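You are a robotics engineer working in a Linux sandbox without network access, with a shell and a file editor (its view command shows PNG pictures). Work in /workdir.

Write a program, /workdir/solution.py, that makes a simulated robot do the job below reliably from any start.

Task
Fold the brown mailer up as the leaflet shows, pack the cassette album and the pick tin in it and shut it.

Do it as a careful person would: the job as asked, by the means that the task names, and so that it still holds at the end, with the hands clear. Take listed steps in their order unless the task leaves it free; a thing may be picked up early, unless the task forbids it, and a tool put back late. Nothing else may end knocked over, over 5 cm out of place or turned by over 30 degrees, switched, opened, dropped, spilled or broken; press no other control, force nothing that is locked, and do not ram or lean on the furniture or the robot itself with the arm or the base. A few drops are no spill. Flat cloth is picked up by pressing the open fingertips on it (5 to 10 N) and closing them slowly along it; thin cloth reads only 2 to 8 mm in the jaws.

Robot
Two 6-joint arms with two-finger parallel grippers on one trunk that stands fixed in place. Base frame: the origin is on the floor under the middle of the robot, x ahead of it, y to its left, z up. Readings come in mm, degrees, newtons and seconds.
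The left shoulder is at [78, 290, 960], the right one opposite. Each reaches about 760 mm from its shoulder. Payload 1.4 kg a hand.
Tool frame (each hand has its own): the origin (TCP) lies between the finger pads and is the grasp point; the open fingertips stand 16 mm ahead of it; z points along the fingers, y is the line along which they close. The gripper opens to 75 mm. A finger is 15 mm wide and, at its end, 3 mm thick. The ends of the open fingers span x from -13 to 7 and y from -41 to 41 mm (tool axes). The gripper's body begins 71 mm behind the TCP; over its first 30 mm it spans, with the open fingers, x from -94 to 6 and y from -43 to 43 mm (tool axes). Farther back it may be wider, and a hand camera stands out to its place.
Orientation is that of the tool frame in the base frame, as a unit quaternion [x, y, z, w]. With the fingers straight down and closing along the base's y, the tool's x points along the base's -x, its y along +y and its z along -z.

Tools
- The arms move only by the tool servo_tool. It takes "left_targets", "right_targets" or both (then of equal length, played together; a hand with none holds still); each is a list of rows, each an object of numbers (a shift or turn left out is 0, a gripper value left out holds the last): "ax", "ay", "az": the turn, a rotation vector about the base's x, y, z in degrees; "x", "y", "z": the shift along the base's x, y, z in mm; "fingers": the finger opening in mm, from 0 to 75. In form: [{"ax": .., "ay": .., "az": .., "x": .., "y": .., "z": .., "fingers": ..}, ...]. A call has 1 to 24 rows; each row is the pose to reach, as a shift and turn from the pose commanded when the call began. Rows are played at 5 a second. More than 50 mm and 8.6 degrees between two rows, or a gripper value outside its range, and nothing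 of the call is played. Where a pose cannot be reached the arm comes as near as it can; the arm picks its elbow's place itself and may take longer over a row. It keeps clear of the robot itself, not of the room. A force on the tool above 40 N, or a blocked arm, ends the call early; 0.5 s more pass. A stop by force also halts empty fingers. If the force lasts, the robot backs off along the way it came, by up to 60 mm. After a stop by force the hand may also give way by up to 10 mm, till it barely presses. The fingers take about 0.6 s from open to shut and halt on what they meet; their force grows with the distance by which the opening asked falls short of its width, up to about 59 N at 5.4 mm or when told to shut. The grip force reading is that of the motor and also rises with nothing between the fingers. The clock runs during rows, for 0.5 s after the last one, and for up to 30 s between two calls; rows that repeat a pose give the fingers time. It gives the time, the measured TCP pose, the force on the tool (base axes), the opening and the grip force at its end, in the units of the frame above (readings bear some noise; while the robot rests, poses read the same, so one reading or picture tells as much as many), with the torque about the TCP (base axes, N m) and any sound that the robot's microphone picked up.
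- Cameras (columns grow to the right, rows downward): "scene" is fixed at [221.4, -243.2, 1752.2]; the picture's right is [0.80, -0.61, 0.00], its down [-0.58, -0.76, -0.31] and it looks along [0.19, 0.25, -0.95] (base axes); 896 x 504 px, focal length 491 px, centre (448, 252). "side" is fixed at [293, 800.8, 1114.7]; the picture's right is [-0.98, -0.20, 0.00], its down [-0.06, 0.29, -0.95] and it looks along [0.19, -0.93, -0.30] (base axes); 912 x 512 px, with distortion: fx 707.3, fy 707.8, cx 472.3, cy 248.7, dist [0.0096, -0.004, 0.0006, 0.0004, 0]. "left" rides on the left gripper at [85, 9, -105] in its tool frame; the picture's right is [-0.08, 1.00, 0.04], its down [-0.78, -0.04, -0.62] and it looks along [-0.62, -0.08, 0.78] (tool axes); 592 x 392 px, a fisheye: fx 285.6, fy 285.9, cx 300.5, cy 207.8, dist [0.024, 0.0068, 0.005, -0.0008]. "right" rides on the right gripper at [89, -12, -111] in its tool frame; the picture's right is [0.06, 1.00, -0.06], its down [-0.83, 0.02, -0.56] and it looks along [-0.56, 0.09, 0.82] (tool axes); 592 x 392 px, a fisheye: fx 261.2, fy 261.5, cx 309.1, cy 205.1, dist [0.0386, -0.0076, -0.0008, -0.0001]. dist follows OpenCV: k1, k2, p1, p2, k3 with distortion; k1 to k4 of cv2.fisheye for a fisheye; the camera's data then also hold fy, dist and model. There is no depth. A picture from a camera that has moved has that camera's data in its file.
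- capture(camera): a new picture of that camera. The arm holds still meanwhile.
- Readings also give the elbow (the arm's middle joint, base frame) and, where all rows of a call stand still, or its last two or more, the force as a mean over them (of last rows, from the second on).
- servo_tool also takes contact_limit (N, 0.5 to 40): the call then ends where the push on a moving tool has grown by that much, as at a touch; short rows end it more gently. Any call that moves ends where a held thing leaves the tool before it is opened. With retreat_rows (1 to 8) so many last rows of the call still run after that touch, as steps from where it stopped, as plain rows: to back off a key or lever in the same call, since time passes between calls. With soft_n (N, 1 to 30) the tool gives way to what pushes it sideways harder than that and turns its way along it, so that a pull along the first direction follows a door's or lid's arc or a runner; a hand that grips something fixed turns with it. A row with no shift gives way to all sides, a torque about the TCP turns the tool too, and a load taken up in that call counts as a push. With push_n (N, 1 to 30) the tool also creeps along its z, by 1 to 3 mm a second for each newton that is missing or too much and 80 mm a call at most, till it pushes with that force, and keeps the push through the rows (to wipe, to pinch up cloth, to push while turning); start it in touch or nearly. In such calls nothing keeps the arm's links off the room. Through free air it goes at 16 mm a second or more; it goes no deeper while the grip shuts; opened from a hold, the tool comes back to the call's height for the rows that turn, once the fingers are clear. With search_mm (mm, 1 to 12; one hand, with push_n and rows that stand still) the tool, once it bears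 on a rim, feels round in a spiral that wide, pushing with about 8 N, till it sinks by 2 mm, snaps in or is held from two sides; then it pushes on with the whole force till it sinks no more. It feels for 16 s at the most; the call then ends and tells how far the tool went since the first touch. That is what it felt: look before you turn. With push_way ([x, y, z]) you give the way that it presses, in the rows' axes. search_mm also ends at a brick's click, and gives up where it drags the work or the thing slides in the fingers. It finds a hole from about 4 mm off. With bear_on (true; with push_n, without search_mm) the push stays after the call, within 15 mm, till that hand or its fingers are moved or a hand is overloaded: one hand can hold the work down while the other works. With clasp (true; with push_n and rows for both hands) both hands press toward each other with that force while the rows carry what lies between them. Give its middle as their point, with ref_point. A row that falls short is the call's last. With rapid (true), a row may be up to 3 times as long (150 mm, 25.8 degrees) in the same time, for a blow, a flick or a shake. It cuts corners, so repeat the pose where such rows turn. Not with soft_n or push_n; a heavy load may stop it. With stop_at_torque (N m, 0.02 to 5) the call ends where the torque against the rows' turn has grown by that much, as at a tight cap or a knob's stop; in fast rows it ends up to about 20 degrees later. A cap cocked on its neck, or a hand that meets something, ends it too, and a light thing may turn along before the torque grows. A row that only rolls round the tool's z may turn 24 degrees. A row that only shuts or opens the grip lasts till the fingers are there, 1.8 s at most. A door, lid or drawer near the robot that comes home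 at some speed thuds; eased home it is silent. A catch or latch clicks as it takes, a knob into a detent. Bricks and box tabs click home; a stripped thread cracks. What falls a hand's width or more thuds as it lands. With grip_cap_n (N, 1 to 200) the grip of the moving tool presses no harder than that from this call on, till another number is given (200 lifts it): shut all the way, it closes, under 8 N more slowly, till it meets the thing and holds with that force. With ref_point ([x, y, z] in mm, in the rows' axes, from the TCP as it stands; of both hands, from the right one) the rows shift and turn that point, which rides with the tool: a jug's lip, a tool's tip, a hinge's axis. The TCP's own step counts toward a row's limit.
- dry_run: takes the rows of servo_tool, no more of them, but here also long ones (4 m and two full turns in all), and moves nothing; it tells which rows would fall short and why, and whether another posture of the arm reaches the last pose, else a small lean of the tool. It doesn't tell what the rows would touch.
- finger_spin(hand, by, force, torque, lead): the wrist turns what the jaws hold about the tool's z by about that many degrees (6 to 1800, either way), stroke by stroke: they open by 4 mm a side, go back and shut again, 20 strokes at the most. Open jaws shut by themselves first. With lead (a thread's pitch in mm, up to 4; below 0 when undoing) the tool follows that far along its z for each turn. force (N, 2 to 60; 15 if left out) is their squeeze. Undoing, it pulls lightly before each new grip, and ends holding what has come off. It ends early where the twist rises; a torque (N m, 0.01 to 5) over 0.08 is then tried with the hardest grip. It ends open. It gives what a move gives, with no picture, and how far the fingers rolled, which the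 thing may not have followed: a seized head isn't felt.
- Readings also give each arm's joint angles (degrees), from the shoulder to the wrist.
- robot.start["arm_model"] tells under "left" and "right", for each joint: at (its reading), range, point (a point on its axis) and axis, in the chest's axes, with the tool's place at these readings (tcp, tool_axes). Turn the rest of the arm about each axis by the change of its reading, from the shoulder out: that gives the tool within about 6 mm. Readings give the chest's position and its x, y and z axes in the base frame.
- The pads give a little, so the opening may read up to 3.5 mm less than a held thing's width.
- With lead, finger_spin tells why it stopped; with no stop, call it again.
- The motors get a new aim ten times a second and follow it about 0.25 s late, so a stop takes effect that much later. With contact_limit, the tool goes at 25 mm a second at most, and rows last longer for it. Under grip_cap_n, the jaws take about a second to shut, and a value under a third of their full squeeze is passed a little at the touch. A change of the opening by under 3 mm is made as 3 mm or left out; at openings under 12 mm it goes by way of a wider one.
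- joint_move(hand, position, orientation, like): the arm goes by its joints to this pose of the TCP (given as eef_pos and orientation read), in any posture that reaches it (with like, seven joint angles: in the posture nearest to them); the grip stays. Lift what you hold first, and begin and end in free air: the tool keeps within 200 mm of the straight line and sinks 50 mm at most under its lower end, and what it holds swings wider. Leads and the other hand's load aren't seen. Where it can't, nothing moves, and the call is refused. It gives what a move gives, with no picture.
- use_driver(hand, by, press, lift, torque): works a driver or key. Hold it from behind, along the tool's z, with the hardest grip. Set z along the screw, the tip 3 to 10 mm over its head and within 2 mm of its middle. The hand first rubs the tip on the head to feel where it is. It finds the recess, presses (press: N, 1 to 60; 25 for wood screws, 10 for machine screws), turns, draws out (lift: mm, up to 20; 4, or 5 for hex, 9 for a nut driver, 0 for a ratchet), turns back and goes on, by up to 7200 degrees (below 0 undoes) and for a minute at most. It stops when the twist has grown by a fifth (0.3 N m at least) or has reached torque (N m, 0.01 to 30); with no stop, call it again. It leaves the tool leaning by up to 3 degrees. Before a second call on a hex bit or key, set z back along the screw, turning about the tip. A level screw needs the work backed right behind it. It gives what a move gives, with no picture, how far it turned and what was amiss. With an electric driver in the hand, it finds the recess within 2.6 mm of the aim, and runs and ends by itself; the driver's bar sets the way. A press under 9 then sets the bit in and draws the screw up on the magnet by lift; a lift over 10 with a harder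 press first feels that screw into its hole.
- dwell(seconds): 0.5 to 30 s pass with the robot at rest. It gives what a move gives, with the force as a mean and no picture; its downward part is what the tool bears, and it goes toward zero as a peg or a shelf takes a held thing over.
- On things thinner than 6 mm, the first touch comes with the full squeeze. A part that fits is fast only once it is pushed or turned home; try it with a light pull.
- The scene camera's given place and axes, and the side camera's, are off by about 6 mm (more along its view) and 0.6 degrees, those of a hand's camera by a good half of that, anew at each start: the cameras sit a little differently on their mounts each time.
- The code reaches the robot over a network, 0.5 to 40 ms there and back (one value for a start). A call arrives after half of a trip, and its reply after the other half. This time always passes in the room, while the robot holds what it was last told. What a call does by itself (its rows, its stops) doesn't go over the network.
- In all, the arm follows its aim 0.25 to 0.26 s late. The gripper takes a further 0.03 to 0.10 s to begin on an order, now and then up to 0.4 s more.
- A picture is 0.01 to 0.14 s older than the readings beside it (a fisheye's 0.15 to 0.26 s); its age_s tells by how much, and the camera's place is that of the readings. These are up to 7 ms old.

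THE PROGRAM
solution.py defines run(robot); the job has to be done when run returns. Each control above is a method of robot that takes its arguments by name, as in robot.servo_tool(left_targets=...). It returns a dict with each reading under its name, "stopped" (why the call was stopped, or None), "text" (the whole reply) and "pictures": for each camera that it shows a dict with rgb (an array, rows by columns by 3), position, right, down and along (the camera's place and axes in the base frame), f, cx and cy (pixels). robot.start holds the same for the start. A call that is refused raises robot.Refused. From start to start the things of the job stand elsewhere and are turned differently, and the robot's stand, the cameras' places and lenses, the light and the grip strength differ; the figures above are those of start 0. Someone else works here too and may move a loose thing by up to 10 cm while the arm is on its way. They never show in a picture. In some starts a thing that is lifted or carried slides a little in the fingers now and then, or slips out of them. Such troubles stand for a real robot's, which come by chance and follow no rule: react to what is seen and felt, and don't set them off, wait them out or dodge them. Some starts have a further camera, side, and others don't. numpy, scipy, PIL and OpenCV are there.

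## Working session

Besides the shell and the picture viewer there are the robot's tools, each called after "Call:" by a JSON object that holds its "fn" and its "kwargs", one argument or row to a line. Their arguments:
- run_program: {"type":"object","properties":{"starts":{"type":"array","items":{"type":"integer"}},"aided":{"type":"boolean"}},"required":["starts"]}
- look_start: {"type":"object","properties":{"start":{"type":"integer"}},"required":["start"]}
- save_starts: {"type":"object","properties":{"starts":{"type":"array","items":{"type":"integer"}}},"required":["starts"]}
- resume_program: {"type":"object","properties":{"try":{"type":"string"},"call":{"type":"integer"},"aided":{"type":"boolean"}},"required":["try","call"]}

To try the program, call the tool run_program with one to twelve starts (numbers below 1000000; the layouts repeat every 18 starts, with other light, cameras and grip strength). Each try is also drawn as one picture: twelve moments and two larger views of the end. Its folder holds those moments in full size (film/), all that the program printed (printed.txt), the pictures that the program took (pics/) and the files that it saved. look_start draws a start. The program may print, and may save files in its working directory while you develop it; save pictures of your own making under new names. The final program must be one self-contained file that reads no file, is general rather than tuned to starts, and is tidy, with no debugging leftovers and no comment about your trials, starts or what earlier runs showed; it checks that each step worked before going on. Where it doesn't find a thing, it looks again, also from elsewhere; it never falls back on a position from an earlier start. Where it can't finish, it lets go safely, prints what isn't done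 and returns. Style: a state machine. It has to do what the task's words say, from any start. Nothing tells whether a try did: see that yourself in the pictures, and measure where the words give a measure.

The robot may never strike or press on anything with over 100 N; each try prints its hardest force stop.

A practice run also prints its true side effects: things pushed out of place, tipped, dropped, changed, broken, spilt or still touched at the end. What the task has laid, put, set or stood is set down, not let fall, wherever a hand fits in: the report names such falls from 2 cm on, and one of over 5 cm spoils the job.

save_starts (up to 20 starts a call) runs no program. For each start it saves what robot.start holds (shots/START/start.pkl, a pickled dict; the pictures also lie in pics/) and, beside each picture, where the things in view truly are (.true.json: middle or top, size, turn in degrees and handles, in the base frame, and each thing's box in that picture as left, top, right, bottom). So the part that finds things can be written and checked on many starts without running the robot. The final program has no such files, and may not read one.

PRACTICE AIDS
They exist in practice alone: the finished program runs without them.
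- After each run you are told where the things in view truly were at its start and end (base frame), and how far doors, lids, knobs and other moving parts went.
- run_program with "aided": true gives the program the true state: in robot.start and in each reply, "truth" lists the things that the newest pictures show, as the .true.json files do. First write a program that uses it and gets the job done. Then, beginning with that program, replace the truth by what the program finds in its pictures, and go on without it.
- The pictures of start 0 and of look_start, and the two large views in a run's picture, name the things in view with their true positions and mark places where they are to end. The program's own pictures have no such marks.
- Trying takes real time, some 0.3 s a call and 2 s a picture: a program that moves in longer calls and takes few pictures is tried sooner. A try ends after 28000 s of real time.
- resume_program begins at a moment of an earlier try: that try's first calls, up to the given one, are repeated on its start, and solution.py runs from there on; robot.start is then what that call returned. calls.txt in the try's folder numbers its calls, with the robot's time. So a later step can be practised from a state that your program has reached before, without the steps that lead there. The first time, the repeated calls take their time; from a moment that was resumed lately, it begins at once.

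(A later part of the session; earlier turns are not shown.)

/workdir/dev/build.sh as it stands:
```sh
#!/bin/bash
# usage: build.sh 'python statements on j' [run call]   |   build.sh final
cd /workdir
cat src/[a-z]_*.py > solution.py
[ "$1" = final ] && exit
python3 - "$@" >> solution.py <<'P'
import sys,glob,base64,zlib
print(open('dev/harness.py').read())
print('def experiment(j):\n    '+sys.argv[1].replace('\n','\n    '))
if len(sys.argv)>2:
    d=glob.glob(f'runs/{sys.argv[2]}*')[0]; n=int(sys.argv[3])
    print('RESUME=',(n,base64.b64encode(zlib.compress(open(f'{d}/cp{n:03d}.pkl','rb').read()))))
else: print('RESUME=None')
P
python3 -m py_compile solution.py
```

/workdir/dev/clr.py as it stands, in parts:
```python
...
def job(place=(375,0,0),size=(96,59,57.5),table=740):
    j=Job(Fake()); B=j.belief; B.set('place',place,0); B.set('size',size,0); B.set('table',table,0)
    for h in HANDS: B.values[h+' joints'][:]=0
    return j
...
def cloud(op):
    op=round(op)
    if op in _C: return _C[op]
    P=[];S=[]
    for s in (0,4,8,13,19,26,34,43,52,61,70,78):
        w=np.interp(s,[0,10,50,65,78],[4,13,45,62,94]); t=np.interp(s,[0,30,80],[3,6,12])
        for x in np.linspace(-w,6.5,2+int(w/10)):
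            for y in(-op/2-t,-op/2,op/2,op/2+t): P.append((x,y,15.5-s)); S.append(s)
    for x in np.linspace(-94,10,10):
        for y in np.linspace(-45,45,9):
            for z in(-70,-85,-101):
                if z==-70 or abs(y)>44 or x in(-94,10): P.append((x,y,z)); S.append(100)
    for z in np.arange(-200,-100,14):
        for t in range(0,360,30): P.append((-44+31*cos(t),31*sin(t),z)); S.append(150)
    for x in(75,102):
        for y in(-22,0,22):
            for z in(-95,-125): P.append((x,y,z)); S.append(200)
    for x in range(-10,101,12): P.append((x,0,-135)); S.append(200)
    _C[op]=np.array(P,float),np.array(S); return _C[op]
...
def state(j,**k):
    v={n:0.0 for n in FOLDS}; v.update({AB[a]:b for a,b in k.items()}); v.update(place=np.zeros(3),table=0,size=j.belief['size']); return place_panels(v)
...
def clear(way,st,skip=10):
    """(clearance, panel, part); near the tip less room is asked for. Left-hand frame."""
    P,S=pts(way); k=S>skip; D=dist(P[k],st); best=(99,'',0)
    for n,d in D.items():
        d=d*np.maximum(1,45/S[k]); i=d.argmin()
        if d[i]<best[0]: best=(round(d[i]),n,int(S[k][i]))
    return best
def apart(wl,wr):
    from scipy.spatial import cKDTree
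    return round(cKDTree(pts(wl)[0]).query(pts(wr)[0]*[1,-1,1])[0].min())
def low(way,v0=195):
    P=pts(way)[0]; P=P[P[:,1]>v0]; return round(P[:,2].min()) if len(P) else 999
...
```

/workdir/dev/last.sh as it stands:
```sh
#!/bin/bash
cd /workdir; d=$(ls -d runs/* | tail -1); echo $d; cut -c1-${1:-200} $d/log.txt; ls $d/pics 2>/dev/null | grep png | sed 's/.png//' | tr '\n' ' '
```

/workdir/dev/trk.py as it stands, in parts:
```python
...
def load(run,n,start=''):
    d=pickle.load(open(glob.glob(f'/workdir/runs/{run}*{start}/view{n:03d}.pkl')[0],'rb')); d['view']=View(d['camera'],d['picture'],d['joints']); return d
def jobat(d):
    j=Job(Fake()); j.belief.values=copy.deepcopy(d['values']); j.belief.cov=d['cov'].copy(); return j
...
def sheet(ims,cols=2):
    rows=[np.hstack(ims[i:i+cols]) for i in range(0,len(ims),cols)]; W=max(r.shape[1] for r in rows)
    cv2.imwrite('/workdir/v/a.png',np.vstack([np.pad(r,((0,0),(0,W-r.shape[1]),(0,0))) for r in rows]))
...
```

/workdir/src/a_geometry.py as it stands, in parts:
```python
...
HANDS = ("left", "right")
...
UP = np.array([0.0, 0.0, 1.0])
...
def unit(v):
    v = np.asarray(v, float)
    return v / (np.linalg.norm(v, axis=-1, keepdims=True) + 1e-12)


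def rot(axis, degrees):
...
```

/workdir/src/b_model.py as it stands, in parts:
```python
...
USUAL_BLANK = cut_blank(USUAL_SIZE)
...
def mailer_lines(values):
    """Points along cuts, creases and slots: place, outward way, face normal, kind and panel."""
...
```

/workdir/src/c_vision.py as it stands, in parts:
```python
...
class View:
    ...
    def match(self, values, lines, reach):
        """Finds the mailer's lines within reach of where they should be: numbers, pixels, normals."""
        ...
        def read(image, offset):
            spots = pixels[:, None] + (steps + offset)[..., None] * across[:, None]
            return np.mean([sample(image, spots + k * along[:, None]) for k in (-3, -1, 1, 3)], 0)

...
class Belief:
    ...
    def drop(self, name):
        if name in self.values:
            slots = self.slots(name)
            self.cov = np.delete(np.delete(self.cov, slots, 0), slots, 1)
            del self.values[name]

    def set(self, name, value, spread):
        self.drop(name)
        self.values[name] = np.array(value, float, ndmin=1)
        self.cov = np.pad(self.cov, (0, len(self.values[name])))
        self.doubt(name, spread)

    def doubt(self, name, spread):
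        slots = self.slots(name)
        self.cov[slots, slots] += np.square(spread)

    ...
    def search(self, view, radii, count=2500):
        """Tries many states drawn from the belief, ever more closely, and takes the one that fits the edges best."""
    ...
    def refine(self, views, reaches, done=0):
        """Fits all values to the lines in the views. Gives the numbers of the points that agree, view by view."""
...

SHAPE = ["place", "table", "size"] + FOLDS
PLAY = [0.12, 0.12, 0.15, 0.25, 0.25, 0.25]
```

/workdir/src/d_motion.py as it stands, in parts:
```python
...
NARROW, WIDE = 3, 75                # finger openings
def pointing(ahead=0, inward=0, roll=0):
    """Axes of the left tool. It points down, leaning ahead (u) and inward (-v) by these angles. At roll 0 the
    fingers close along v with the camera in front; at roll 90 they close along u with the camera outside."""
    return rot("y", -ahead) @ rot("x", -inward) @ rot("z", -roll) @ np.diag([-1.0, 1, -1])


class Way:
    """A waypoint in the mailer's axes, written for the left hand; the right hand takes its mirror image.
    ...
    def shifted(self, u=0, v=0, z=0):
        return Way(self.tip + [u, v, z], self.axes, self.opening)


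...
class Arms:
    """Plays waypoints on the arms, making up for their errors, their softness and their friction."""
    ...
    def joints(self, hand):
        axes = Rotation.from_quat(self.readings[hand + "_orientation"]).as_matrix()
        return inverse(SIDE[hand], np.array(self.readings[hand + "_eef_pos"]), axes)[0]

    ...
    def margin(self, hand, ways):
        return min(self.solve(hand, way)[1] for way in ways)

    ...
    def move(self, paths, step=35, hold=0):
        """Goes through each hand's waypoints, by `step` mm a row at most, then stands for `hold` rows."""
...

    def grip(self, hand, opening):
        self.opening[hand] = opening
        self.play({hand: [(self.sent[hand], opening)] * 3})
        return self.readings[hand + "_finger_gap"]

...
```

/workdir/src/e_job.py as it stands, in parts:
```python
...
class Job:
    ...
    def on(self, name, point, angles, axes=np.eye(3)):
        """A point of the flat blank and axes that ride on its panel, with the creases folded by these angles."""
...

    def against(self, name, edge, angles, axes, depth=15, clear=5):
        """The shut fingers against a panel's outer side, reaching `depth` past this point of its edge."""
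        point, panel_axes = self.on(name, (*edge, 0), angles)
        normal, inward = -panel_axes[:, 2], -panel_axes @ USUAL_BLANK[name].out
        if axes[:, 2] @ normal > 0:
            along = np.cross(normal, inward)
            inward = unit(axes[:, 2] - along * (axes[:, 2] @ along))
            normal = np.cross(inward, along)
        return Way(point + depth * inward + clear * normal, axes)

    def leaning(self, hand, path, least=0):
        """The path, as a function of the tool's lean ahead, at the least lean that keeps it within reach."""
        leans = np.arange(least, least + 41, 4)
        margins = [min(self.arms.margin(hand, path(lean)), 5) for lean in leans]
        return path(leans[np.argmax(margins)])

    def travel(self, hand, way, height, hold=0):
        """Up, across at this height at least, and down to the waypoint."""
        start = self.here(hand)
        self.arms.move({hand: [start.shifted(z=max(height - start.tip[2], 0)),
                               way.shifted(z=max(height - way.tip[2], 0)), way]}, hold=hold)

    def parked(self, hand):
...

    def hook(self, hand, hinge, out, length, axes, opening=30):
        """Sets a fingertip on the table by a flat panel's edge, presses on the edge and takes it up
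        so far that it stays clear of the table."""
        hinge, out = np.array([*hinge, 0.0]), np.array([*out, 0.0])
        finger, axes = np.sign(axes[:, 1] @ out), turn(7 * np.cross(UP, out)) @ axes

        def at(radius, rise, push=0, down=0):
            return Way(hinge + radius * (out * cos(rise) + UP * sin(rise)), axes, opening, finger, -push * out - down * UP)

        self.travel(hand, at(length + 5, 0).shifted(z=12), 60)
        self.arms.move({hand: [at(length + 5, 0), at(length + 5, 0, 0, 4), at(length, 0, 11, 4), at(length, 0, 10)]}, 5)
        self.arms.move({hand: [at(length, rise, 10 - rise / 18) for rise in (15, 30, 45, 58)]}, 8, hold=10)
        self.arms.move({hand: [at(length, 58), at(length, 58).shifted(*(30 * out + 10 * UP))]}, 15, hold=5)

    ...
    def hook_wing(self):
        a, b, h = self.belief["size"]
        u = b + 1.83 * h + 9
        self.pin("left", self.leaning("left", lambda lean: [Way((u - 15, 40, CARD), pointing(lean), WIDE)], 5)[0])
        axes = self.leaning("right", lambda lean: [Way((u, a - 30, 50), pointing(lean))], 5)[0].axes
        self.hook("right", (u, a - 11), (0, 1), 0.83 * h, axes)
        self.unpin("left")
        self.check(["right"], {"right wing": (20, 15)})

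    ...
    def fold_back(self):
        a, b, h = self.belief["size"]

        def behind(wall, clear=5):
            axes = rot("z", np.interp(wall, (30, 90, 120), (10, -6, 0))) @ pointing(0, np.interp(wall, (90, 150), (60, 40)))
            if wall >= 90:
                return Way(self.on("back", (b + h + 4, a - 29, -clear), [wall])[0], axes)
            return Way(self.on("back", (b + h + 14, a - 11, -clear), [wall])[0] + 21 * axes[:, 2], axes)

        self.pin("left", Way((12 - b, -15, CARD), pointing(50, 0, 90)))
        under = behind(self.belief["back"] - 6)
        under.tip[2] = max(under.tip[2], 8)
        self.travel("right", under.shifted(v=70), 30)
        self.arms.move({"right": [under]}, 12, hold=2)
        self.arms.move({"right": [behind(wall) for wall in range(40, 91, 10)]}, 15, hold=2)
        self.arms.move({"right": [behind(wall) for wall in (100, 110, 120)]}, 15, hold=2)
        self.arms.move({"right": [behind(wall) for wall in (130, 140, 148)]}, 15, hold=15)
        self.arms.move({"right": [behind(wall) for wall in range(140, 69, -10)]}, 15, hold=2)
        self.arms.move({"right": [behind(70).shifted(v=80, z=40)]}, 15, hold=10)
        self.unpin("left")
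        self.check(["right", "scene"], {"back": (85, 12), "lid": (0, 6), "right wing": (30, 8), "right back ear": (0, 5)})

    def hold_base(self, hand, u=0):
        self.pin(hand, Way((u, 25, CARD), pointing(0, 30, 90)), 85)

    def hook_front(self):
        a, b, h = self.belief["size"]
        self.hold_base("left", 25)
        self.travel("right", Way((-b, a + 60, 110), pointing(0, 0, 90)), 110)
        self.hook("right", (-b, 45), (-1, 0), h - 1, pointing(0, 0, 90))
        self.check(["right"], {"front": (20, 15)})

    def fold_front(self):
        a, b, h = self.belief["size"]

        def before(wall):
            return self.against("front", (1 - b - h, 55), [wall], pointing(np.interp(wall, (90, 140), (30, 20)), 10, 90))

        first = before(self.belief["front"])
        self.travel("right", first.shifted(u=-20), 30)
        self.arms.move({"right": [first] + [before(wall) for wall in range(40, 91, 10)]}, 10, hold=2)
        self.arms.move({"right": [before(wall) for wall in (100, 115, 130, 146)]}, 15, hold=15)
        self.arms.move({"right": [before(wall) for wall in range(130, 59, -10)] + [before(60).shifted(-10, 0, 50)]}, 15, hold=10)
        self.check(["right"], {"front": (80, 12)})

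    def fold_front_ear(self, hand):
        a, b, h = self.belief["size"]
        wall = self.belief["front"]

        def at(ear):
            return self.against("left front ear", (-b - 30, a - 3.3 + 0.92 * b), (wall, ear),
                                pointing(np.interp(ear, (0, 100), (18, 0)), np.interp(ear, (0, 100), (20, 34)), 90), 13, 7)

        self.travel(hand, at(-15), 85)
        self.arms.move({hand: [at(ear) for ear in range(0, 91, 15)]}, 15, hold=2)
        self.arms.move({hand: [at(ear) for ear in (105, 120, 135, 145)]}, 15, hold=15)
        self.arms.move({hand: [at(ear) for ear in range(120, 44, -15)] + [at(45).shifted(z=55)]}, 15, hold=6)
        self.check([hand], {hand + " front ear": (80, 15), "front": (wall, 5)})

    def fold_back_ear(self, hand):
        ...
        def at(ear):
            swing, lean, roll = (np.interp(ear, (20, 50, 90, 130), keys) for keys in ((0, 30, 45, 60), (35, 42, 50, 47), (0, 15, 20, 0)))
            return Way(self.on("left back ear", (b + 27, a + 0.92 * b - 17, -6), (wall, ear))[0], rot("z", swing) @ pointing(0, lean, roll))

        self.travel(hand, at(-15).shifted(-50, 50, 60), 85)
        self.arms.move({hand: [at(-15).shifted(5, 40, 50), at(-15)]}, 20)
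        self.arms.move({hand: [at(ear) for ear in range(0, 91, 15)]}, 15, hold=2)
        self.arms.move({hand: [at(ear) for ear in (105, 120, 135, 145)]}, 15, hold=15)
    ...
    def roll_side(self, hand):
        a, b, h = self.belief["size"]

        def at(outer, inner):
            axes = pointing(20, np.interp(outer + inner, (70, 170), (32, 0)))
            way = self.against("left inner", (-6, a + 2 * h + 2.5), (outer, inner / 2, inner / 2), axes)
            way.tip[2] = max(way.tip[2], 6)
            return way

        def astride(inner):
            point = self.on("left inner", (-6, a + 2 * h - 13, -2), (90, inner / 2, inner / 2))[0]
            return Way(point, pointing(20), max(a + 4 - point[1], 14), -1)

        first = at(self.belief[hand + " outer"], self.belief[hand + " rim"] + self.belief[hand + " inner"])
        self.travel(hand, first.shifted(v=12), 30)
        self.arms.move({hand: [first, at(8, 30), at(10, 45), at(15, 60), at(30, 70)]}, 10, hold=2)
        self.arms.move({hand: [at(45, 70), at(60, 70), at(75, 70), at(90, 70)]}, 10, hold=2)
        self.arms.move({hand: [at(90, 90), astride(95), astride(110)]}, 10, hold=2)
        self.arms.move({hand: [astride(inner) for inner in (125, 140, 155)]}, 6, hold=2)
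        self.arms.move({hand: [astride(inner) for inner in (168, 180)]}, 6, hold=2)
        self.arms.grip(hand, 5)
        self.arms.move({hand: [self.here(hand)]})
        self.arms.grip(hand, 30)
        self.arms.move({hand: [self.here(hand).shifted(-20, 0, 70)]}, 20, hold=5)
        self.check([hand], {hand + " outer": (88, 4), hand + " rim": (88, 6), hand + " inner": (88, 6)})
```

View /workdir/v/a.png

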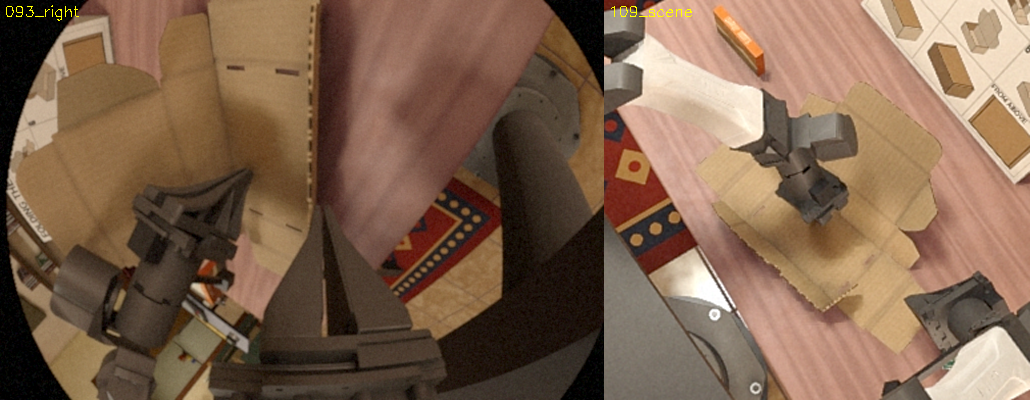

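```bash
cd /workdir
python3 - <<'P'
s=open('src/d_motion.py').read()
s=s.replace('''    def grip(self''','''    def settle(self, hand):
        """Takes the pose of the free, resting arm for the one that it was sent to, so that the next move makes up the rest."""
        self.aim[hand] = self.joints(hand)
        self.sent[hand] = self.aim[hand] + self.lead[hand]

    def grip(self''')
open('src/d_motion.py','w').write(s)
s=open('src/c_vision.py').read()
s=s.replace('''

SHAPE = [''','''
    def fit(self, views):
        """Takes in the views one by one. Gives how many points of the mailer agree with them."""
        count = 0
        for view in views:
            if view.camera in HANDS:
                self.set(view.name, np.zeros(6), PLAY)
            count += len(self.refine([view], (6, 3, 2), self.search(view, (8, 4, 2)))[0])
            self.drop(view.name)
        return count

    def scan(self, views, names, angles):
        """How many points of the panels beyond these creases agree with the views, at each of these angles."""
        counts = []
        for angle in angles:
            values = {**self.values, **{name: np.array([angle]) for name in names}}
            lines = mailer_lines(values)
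            moving = np.abs(lines[0] - mailer_lines({**values, names[0]: np.array([angle + 10])})[0]).max(1) > 0.5
            counts.append(sum(moving[view.match(values, lines, 2)[0]].sum() for view in views))
        return np.array(counts)


SHAPE = [''')
open('src/c_vision.py','w').write(s)
P
python3 - <<'P'
from dev.trk import *
ims=[]
for run,n,name,w in(('026',79,'right back ear','back'),('026',73,'right front ear','front'),('026',63,'front',None),('026',68,'front',None),('025',63,'front',None),('024',25,'right wing',None),('023',25,'right wing',None)):
    d=load(run,n); o=[]; best=None
    for hyp in(0,30,60,90):
        j=jobat(d); B=j.belief; B.set(name,hyp,10)
        if w: B.doubt(w,8)
        ag,im=see(j,d); own=(mailer_lines(B.values)[4][ag]==list(USUAL_BLANK).index(name)).sum(); o.append(f'{B[name]:.0f}:{len(ag)}/{own}')
        if best is None or len(ag)>best[0]: best=len(ag),im
    print(run,n,name,d['truth'][TR[[k for k in AB if AB[k]==name][0]]]['now'],o); ims.append(best[1])
sheet(ims[:2])
P
```

```text
026 79 right back ear -3.9 ['7:191/13', '22:185/11', '58:183/5', '91:183/8']
026 73 right front ear 77.5 ['0:113/0', '28:125/8', '75:125/8', '79:126/10']
026 63 front 19.6 ['18:130/27', '19:132/26', '42:103/13', '72:67/1']
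026 68 front 66.0 ['-2:106/1', '52:103/1', '70:119/7', '63:101/4']
025 63 front 1.2 ['2:158/26', '4:160/27', '82:100/10', '115:77/3']
024 25 right wing 31.9 ['-0:82/1', '34:84/5', '70:81/5', '87:76/2']
023 25 right wing 20.4 ['2:96/6', '28:97/5', '75:98/7', '76:96/5']
```

View /workdir/v/a.png

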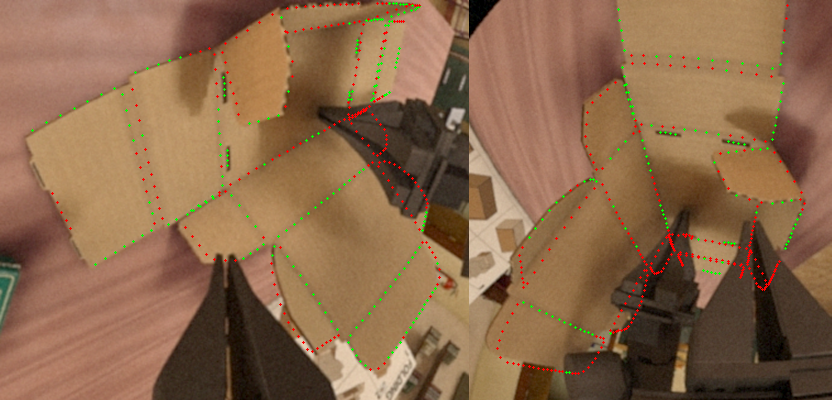

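```bash
cd /workdir && python3 - <<'P'
s=open('src/e_job.py').read()
s=s.replace('''    def travel(self, hand, way, height, hold=0):''','''    def travel(self, hand, way, height):''')
s=s.replace('''way]}, hold=hold)
''','''way]}, hold=3)
        self.arms.settle(hand)
''')
s=s.replace("depth=15, clear=5):","depth=15, clear=5, force=1):").replace("return Way(point + depth * inward + clear * normal, axes)","return Way(np.maximum(point + depth * inward + clear * normal, [-np.inf, -np.inf, 7]), axes, force=-force * normal)")
s=s.replace('''self.hook("right", (-b, 45), (-1, 0)''','''self.hook("right", (-b, 55), (-1, 0)''').replace('self.hold_base("left", 25)','self.hold_base("left", b - 24)')
s=s.replace("pointing(np.interp(wall, (90, 140), (30, 20)), 10, 90))","pointing(24, 10, 90), force=min(wall / 30, 3))")
s=s.replace('''            return Way(self.on("left back ear", (b + 27, a + 0.92 * b - 17, -6), (wall, ear))[0], rot("z", swing) @ pointing(0, lean, roll))

        self.travel(hand, at(-15).shifted(-50, 50, 60), 85)
        self.arms.move({hand: [at(-15).shifted(5, 40, 50), at(-15)]}, 20)
''','''            upright = np.interp(ear, (0, 50), (wall, max(wall, 80)))
            axes = rot("y", np.interp(ear, (0, 60), (90 - wall, 0))) @ rot("z", swing) @ pointing(0, lean, roll)
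            return Way(self.on("left back ear", (b + 27, a + 0.92 * b - 17, -6), (upright, ear))[0], axes)

        self.travel(hand, at(-15).shifted(0, 45, 25), 85)
        self.arms.move({hand: [at(-15)]}, 20)
''')
open('src/e_job.py','w').write(s)
P
dev/build.sh 'j.hook_front(); need("F",15); j.fold_front(); need("F",65); j.fold_front_ear("right"); j.belief.set("back",72,2); j.fold_back_ear("right"); snap("scene"); need("rbe",55); need("rfe",55); j.hook_side("right"); j.roll_side("right"); snap("side","left")' 025 55
```

```text
(no output)
```

Call:
{"fn": "resume_program", "kwargs": {
  "try": "025_start0",
  "call": 55,
  "aided": true
}}

```text
start 0: the program ran to its end; ended at 176 s after 26 calls; force stops 0; side effects: order is still touched; picture: runs/027_start0/film.png
truly, at the start (base frame, mm): brown mailer middle [386.0, 23.0, 739.0], turned -93.0 degrees; cassette album middle [509.0, 304.0, 771.0], turned -88.0 degrees; brown mailer inside top [390.0, 23.0, 740.0], turned -93.0 degrees; pick tin middle [470.0, -324.0, 746.0], turned 140.0 degrees; brown mailer left front ear middle [308.0, 147.0, 739.0], turned to -0.0 degrees (shut 90.0, open 0.0); brown mailer left outer wall middle [393.0, 151.0, 739.0], turned to -0.0 degrees (shut 90.0, open 0.0); brown mailer left wall top middle [394.0, 183.0, 739.0], turned to 0.0 degrees (shut 90.0, open 0.0); brown mailer front wall middle [301.0, 27.0, 739.0], turned to 0.0 degrees (shut 90.0, open 0.0); brown mailer left inner wall middle [396.0, 215.0, 739.0], turned to 0.0 degrees (shut 90.0, open 0.0); brown mailer left back ear middle [477.0, 139.0, 739.0], turned to 0.0 degrees (shut 90.0, open 0.0); brown mailer back wall middle [472.0, 19.0, 739.0], turned to -0.0 degrees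 (shut 90.0, open 0.0); brown mailer right front ear middle [296.0, -93.0, 739.0], turned to -0.0 degrees (shut 90.0, open 0.0); brown mailer right outer wall middle [380.0, -104.0, 739.0], turned to -0.0 degrees (shut 90.0, open 0.0); brown mailer left lid wing middle [562.0, 123.0, 739.0], turned to 0.0 degrees (shut 90.0, open 0.0); brown mailer lid middle [556.0, 15.0, 739.0], turned to -0.0 degrees (shut 90.0, open 0.0); brown mailer right wall top middle [378.0, -137.0, 739.0], turned to 0.0 degrees (shut 90.0, open 0.0)
truly, at the end (base frame, mm): brown mailer middle [404.0, -38.0, 739.0], turned -81.0 degrees; cassette album middle [509.0, 304.0, 771.0], turned -88.0 degrees; brown mailer inside top [408.0, -37.0, 740.0], turned -81.0 degrees; pick tin middle [470.0, -324.0, 746.0], turned 140.0 degrees; brown mailer back wall middle [469.0, -28.0, 767.0], turned to 72.0 degrees (shut 90.0, open 0.0); brown mailer left back ear middle [451.0, 91.0, 765.0], turned to -3.8 degrees (shut 90.0, open 0.0); brown mailer front wall middle [339.0, -48.0, 766.0], turned to 70.8 degrees (shut 90.0, open 0.0); brown mailer left outer wall middle [384.0, 88.0, 739.0], turned to 0.0 degrees (shut 90.0, open 0.0); brown mailer right inner wall middle [434.0, -228.0, 739.0], turned to -0.0 degrees (shut 90.0, open 0.0); brown mailer right wall top middle [429.0, -196.0, 739.0], turned to 0.2 degrees (shut 90.0, open 0.0); brown mailer lid middle [494.0, -24.0, 847.0], turned to 0.2 degrees (shut 90.0, open 0.0); brown mailer right lid wing middle [500.0, -129.0, 851.0], turned to 32.2 degrees (shut 90.0, open 0.0); brown mailer right front ear middle [378.0, -144.0, 773.0], turned to 78.2 degrees (shut 90.0, open 0.0); brown mailer right outer wall middle [424.0, -164.0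, 739.0], turned to -0.0 degrees (shut 90.0, open 0.0); brown mailer right back ear middle [489.0, -146.0, 765.0], turned to -3.8 degrees (shut 90.0, open 0.0); brown mailer left front ear middle [321.0, 70.0, 765.0], turned to 0.2 degrees (shut 90.0, open 0.0)
truly, parts that move: brown mailer left front ear turns from 90 (shut) to 0 (open) degrees: -0 at the start, -0 to 1 on the way, 0.2 at the end; brown mailer left outer wall turns from 90 (shut) to 0 (open) degrees: -0 at the start, -0 to 0.1 on the way, 0 at the end; brown mailer left wall top turns from 90 (shut) to 0 (open) degrees: 0 at the start, 0 to 0.1 on the way, 0.1 at the end; brown mailer front wall turns from 90 (shut) to 0 (open) degrees: 0 at the start, 0 to 132.2 on the way, 70.8 at the end; brown mailer left inner wall turns from 90 (shut) to 0 (open) degrees: 0 at the start, 0 to 0 on the way, 0 at the end; brown mailer left back ear turns from 90 (shut) to 0 (open) degrees: 0 at the start, -3.8 to 0 on the way, -3.8 at the end; brown mailer back wall turns from 90 (shut) to 0 (open) degrees: -0 at the start, -0 to 76.2 on the way, 72 at the end; brown mailer right front ear turns from 90 (shut) to 0 (open) degrees: -0 at the start, -0 to 139.6 on the way, 78.2 at the end
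```

```bash
cd /workdir && dev/last.sh
```

```text
runs/027_start0
56 travel l(34 25 15) e(2 0 0) F(0 0 0)  bm=[395,-36,739]-85/0 ca=[509,304,771]-88/0 pt=[470,-324,746]140/0 lfe=1 F=1 lbe=-4 B=72 rbe=-4 rlw=32
57 pin l(30 27 1) e(-3 2 -2) F(-1 4 25)  
58 travel r(-57 158 109) e(-1 0 -1) F(1 0 -1)  
59 travel r(-106 56 14) e(-1 1 0) F(0 0 0)  
60 hook r(-94 56 5) e(6 1 3) F(-8 -1 3)  
61 hook r(-51 49 55) e(21 -6 4) F(0 0 -1)  bm=[399,-37,739]-83/0 F=21
62 hook r(-104 57 60) e(-1 2 -1) F(1 -1 -1)  
63 LOOK ('right',) (395.4 -31.7 6.6) f=20 b=78 rbe=-2 rw=25 146 | 
64 travel r(-132 56 5) e(-2 1 -2) F(0 0 1) M-2  
65 fold_front r(-69 57 43) e(-6 2 -2) F(-7 1 4)  bm=[404,-38,739]-81/0 F=70
66 fold_front r(-25 55 31) e(0 0 0) F(-4 1 4)  lfe=0 F=132
67 fold_front r(-93 53 88) e(2 -2 3) F(0 0 -1)  F=74
68 LOOK ('right',) (399.4 -33.2 8.5) f=79 106 | 
69 travel r(-77 129 29) e(3 -1 1) F(0 0 1)  
70 fold_front_ear r(-35 123 36) e(-11 20 -2) F(-5 10 9)  F=93 rfe=46
71 fold_front_ear r(-34 72 36) e(0 4 -1) F(2 1 -1)  F=72 rfe=140
72 fold_front_ear r(-37 128 93) e(4 0 3) F(0 0 -1)  F=71 rfe=78
73 LOOK ('right',) (403.9 -31.6 8.7) f=71 rfe=79 114 | 
   ?? 74 ['right hand out of reach, approached as far as the arm can: row 17 (row 17: joint 4 at its end (1 is at the shoulder); short by 5.0 mm and 5.0 degrees)']
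74 travel r(27 166 82) e(-55 -9 35) F(-4 0 0) M-50  
   ?? 75 ['right hand out of reach, approached as far as the arm can: row 4 (row 4: joint 4 at its end (1 is at the shoulder); short by 9.0 mm and 2.0 degrees)']
75 fold_back_ear r(31 131 32) e(-50 1 10) F(-3 0 1) M-39  
76 fold_back_ear r(12 104 42) e(-11 2 8) F(1 0 -1) M-31  
77 fold_back_ear r(24 70 40) e(-9 2 7) F(-1 0 1)  
78 fold_back_ear r(0 180 96) e(-10 3 9) F(0 0 0)  
79 LOOK ('right',) (402.2 -34.4 9.0) b=74 rbe=78 180 | 
80 snap ('scene',) 
File "solution.py", line 1012, in experiment | File "solution.py", line 1000, in need | <run_path>.Failed: rbe=-3.8 | 
81 snap ('scene',) 
END bm=[404,-38,739]-81/0 ca=[509,304,771]-88/0 pt=[470,-324,746]140/0 F=71 lbe=-4 B=72 rfe=78 rbe=-4 rlw=32
077_scene 088_right 095_right 101_right 109_right 110_scene 111_scene 
```

```bash
cd /workdir && sed -i 's/t=np.interp(s,\[0,30,80\],\[3,6,12\])/t=np.interp(s,[0,50,80],[3,18,18])/' dev/clr.py && python3 - <<'P'
from dev.clr import *
import itertools
j=job((405,0,0)); a,b,h=j.belief['size']
def ear(sgn,e,axes,off=6,rho=42,z=27,W=80):
    return Way(j.on('left back ear' if sgn>0 else 'left front ear',(sgn*(b+z),a-3.3+rho,-off),(W,e))[0],axes)
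def mar(w):
    m=[]
    for p in((395,-40,5),(415,40,-5),(395,40,5),(415,-40,-5)):
        j.belief.values['place'][:]=p; m.append(j.arms.margin('left',[w]))
    return round(min(m))
for sgn in(-1,1):
  for e in(-10,20,50,90,120,140):
    R=[]
    for psi,lean,roll in itertools.product(range(-15,91,15),range(30,61,5),(0,20) if sgn>0 else (-20,0)):
        w=ear(sgn,e,rot('z',psi)@pointing(0,lean,roll),W=75)
        if low(w,265)<80 or mar(w)<3: continue
        c=min(clear(w,state(j,F=75,B=75,lbe=e if sgn>0 else 0,lfe=78 if sgn>0 else e,lw=lw),8) for lw in(0,35))
        R.append((c,psi,lean,roll,mar(w)))
    R.sort(key=lambda r:-r[0][0]); print(sgn,e,[(r[0][0],*r[1:]) for r in R[:6]])
P
```

```text
-1 -10 [(6, -15, 55, 0, 27), (5, -15, 40, -20, 31), (5, -15, 40, 0, 27), (5, -15, 45, -20, 30), (5, -15, 45, 0, 27), (4, -15, 35, -20, 31)]
-1 20 [(6, 60, 35, 0, 11), (2, 60, 30, 0, 16), (1, 0, 35, -20, 35), (1, 15, 30, 0, 24), (1, 45, 35, 0, 17), (0, -15, 30, -20, 42)]
-1 50 [(20, 30, 45, 0, 20), (18, 0, 60, 0, 28), (18, 15, 50, 0, 23), (16, 60, 45, 0, 8), (15, 0, 55, -20, 33), (15, 30, 40, 0, 24)]
-1 90 [(36, 15, 60, 0, 28), (33, 15, 55, 0, 29), (31, 15, 50, -20, 37), (31, 30, 60, 0, 19), (30, 15, 50, 0, 31), (29, 30, 50, -20, 24)]
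-1 120 [(31, 15, 50, -20, 36), (30, 15, 60, 0, 28), (28, 15, 45, -20, 38), (23, 15, 40, -20, 40), (23, 15, 55, 0, 29), (23, 30, 60, 0, 20)]
-1 140 [(22, 15, 60, 0, 25), (19, 15, 45, -20, 36), (19, 15, 50, -20, 34), (19, 15, 55, -20, 33), (17, 15, 55, 0, 26), (15, 15, 40, -20, 39)]
1 -10 [(3, 15, 45, 20, 44), (3, 30, 35, 20, 58), (3, 45, 40, 20, 50), (3, 75, 60, 0, 11), (2, 15, 35, 20, 49), (2, 15, 40, 20, 49)]
1 20 [(3, 60, 35, 20, 42), (3, 60, 40, 20, 37), (2, 0, 30, 20, 34), (2, 45, 40, 20, 44), (2, 45, 45, 20, 40), (2, 45, 50, 20, 37)]
1 50 [(22, 0, 60, 0, 28), (18, 0, 55, 0, 33), (16, -15, 50, 0, 6), (15, 0, 50, 0, 36), (13, 0, 50, 20, 37), (11, 0, 45, 0, 37)]
1 90 [(33, 30, 60, 0, 34), (30, 30, 55, 0, 36), (27, 15, 60, 0, 29), (27, 30, 50, 0, 38), (27, 30, 60, 20, 34), (25, 45, 60, 0, 21)]
1 120 [(20, 30, 60, 0, 34), (16, 30, 55, 0, 36), (16, 60, 35, 0, 22), (15, 45, 55, 20, 28), (15, 75, 30, 0, 5), (15, 75, 35, 0, 5)]
1 140 [(21, 90, 35, 20, 7), (18, 75, 35, 0, 5), (18, 90, 40, 20, 8), (17, 75, 30, 0, 4), (16, 90, 30, 20, 7), (13, 60, 40, 0, 22)]
```

```bash
cd /workdir && python3 - <<'P'
s=open('src/e_job.py').read()
i=s.index('    def against'); k=s.index('    def leaning')
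s=s[:i]+'''    def against(self, name, edge, angles, axes, opening, depth=15, force=0):
        """One finger's inner face against a panel's outer side, reaching `depth` past this point of its edge."""
        point, panel_axes = self.on(name, (*edge, 0), angles)
        normal, inward = -panel_axes[:, 2], -panel_axes @ USUAL_BLANK[name].out
        finger = np.sign(axes[:, 1] @ (normal - UP))
        if axes[:, 2] @ normal > 0:
            along = np.cross(normal, inward)
            inward = unit(axes[:, 2] - along * (axes[:, 2] @ along))
        point = point + depth * inward + 1.5 * normal
        return Way([*point[:2], max(point[2], 6)], axes, opening, finger, -force * normal)

'''+s[k:]
s=s.replace("pointing(24, 10, 90), force=min(wall / 30, 3))","pointing(22, 10, 90), 30, force=np.interp(wall, (50, 100), (0, 3)))")
s=s.replace("def hook(self, hand, hinge, out, length, axes, opening=30)","def hook(self, hand, hinge, out, length, axes, push=10, opening=30)")
s=s.replace("at(length, 0, 11, 4), at(length, 0, 10)","at(length, 0, push + 1, 4), at(length, 0, push)").replace("10 - rise / 18","push * (1 - rise / 180)")
s=s.replace("h - 1, pointing(0, 0, 90))","h - 1, pointing(0, 0, 90), 7)")
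s=s.replace("first.shifted(u=-20), 30)","first.shifted(u=-12), 30)")
i=s.index('            return self.against("left front ear"'); k=s.index('        self.travel(hand, at(-15), 85)')
s=s[:i]+'''            axes = rot("z", np.interp(ear, (20, 90), (60, 15))) @ pointing(0, np.interp(ear, (20, 90), (30, 38)))
            return Way(self.on("left front ear", (-b - 27, a + 0.92 * b - 17, -3), (wall, ear))[0], axes, 60, 1)

'''+s[k:]
i=s.index('            swing, lean, roll'); k=s.index('        self.arms.move({hand: [at(-15)]}, 20)')
s=s[:i]+'''            swing, lean = (np.interp(ear, (10, 50, 90, 130), keys) for keys in ((0, 5, 30, 60), (35, 50, 50, 42)))
            return Way(self.on("left back ear", (b + 24, a + 0.92 * b - 17, -6), (wall, ear))[0], rot("z", swing) @ pointing(0, lean))

        self.travel(hand, at(-15).shifted(5, 45, 25), 85)
'''+s[k:]
i=s.index('        def at(outer, inner)'); k=s.index('        self.arms.move({hand: [astride(inner) for inner in (125')
s=s[:i]+'''        def at(outer, inner, opening=30):
            axes = pointing(np.interp(outer, (0, 60), (10, 20)), np.interp(outer + inner, (100, 180), (20, 12)))
            return self.against("left inner", (-6, a + 2 * h + 2.5), (outer, inner / 2, inner / 2), axes, opening)

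        def astride(inner, opening=None):
            point = self.on("left inner", (-6, a + 2 * h - 13, -2), (90, inner / 2, inner / 2))[0]
            return Way(point, pointing(20, np.interp(inner, (110, 150), (-5, 0))), opening or max(a + 5 - point[1], 14), -1)

        first = at(self.belief[hand + " outer"], self.belief[hand + " rim"] + self.belief[hand + " inner"])
        self.travel(hand, first.shifted(v=10), 30)
        self.arms.move({hand: [first, at(8, 30), at(10, 45), at(15, 60), at(30, 70)]}, 10, hold=2)
        self.arms.move({hand: [at(45, 70), at(60, 70), at(75, 70), at(90, 70)]}, 10, hold=2)
        self.arms.move({hand: [at(90, 85), at(90, 85, NARROW), astride(85, NARROW)]}, 10, hold=2)
        self.arms.move({hand: [astride(85), astride(110)]}, 10, hold=2)
'''+s[k:]
open('src/e_job.py','w').write(s)
P
dev/build.sh 'j.hook_front(); need("F",15); j.fold_front(); need("F",65); j.unpin("left"); j.pin("left", Way((0, 50, CARD), pointing(0, 30, 90)), 20); j.fold_front_ear("right"); j.belief.set("back",72,2); j.fold_back_ear("right"); snap("scene"); need("rbe",55); need("rfe",55); j.hook_side("right"); j.roll_side("right"); snap("side","left")' 025 55
```

```text
(no output)
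```

Call:
{"fn": "resume_program", "kwargs": {
  "try": "025_start0",
  "call": 55,
  "aided": true
}}

```text
start 0: the program ran to its end; ended at 121 s after 7 calls; force stops 1, the hardest at 40 N; side effects: order is still touched; picture: runs/028_start0/film.png
truly, at the start (base frame, mm): brown mailer middle [386.0, 23.0, 739.0], turned -93.0 degrees; cassette album middle [509.0, 304.0, 771.0], turned -88.0 degrees; brown mailer inside top [390.0, 23.0, 740.0], turned -93.0 degrees; pick tin middle [470.0, -324.0, 746.0], turned 140.0 degrees; brown mailer left front ear middle [308.0, 147.0, 739.0], turned to -0.0 degrees (shut 90.0, open 0.0); brown mailer left outer wall middle [393.0, 151.0, 739.0], turned to -0.0 degrees (shut 90.0, open 0.0); brown mailer left wall top middle [394.0, 183.0, 739.0], turned to 0.0 degrees (shut 90.0, open 0.0); brown mailer front wall middle [301.0, 27.0, 739.0], turned to 0.0 degrees (shut 90.0, open 0.0); brown mailer left inner wall middle [396.0, 215.0, 739.0], turned to 0.0 degrees (shut 90.0, open 0.0); brown mailer left back ear middle [477.0, 139.0, 739.0], turned to 0.0 degrees (shut 90.0, open 0.0); brown mailer back wall middle [472.0, 19.0, 739.0], turned to -0.0 degrees (shut 90.0, open 0.0); brown mailer right front ear middle [296.0, -93.0, 739.0], turned to -0.0 degrees (shut 90.0, open 0.0); brown mailer right outer wall middle [380.0, -104.0, 739.0], turned to -0.0 degrees (shut 90.0, open 0.0); brown mailer left lid wing middle [562.0, 123.0, 739.0], turned to 0.0 degrees (shut 90.0, open 0.0); brown mailer lid middle [556.0, 15.0, 739.0], turned to -0.0 degrees (shut 90.0, open 0.0); brown mailer right wall top middle [378.0, -137.0, 739.0], turned to 0.0 degrees (shut 90.0, open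 0.0)
truly, at the end (base frame, mm): brown mailer middle [396.0, -36.0, 739.0], turned -84.0 degrees; cassette album middle [509.0, 304.0, 771.0], turned -88.0 degrees; brown mailer inside top [400.0, -36.0, 740.0], turned -84.0 degrees; pick tin middle [470.0, -324.0, 746.0], turned 140.0 degrees; brown mailer back wall middle [462.0, -30.0, 767.0], turned to 71.1 degrees (shut 90.0, open 0.0); brown mailer front wall middle [311.0, -45.0, 739.0], turned to 0.0 degrees (shut 90.0, open 0.0); brown mailer right front ear middle [324.0, -164.0, 739.0], turned to 0.0 degrees (shut 90.0, open 0.0); brown mailer left back ear middle [451.0, 89.0, 765.0], turned to -3.8 degrees (shut 90.0, open 0.0); brown mailer left outer wall middle [384.0, 91.0, 739.0], turned to 0.4 degrees (shut 90.0, open 0.0); brown mailer lid middle [489.0, -27.0, 846.0], turned to 0.2 degrees (shut 90.0, open 0.0); brown mailer right outer wall middle [409.0, -164.0, 739.0], turned to 0.1 degrees (shut 90.0, open 0.0); brown mailer left lid wing middle [479.0, 81.0, 847.0], turned to 0.1 degrees (shut 90.0, open 0.0); brown mailer left wall top middle [381.0, 123.0, 739.0], turned to 0.1 degrees (shut 90.0, open 0.0); brown mailer right wall top middle [412.0, -196.0, 739.0], turned to -0.0 degrees (shut 90.0, open 0.0); brown mailer left front ear middle [301.0, 75.0, 739.0], turned to 0.9 degrees (shut 90.0, open 0.0); brown mailer right back ear middle [475.0, -149.0, 765.0], turned to -3.8 degrees (shut 90.0, open 0.0)
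truly, parts that move: brown mailer left front ear turns from 90 (shut) to 0 (open) degrees: -0 at the start, -0 to 1 on the way, 0.9 at the end; brown mailer left outer wall turns from 90 (shut) to 0 (open) degrees: -0 at the start, -0 to 0.4 on the way, 0.4 at the end; brown mailer left wall top turns from 90 (shut) to 0 (open) degrees: 0 at the start, 0 to 0.1 on the way, 0.1 at the end; brown mailer front wall turns from 90 (shut) to 0 (open) degrees: 0 at the start, 0 to 1.2 on the way, 0 at the end; brown mailer left inner wall turns from 90 (shut) to 0 (open) degrees: 0 at the start, 0 to 0 on the way, 0 at the end; brown mailer left back ear turns from 90 (shut) to 0 (open) degrees: 0 at the start, -3.8 to 0 on the way, -3.8 at the end; brown mailer back wall turns from 90 (shut) to 0 (open) degrees: -0 at the start, -0 to 76.2 on the way, 71.1 at the end; brown mailer right front ear turns from 90 (shut) to 0 (open) degrees: -0 at the start, -0 to -0 on the way, 0 at the end
```

```bash
cd /workdir && dev/last.sh
```

```text
runs/028_start0
56 travel l(35 24 15) e(2 -1 0) F(0 0 0)  bm=[395,-36,739]-85/0 ca=[509,304,771]-88/0 pt=[470,-324,746]140/0 lfe=1 F=1 lbe=-4 B=72 rbe=-4 rlw=32
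57 pin l(30 28 1) e(-3 3 -2) F(-1 4 25)  
58 travel r(-57 157 109) e(0 -1 -1) F(1 -1 0)  
59 travel r(-106 57 14) e(-1 2 1) F(0 0 1)  
60 hook r(-95 56 4) e(5 1 2) F(-6 2 3)  
   !! 61 {'stopped': 'stopped in row 5 (left hand): the force on the tool passed its limit at 40 N (the readings are from after the stop); the commanded pose is now the measured one', 'stopped in row 
61 hook r(-87 55 26) e(-14 0 -25) F(0 1 2)  bm=[396,-36,739]-84/0 F=0 B=71
File "solution.py", line 646, in move | File "solution.py", line 677, in play | <run_path>.Failed: a move was stopped: stopped in row 5 (left hand): the force on the tool passed its limit at 40 N (the
62 snap ('scene',) 
END bm=[396,-36,739]-84/0 ca=[509,304,771]-88/0 pt=[470,-324,746]140/0 lfe=1 lbe=-4 B=71 rbe=-4 rlw=32
077_scene 086_scene 
```

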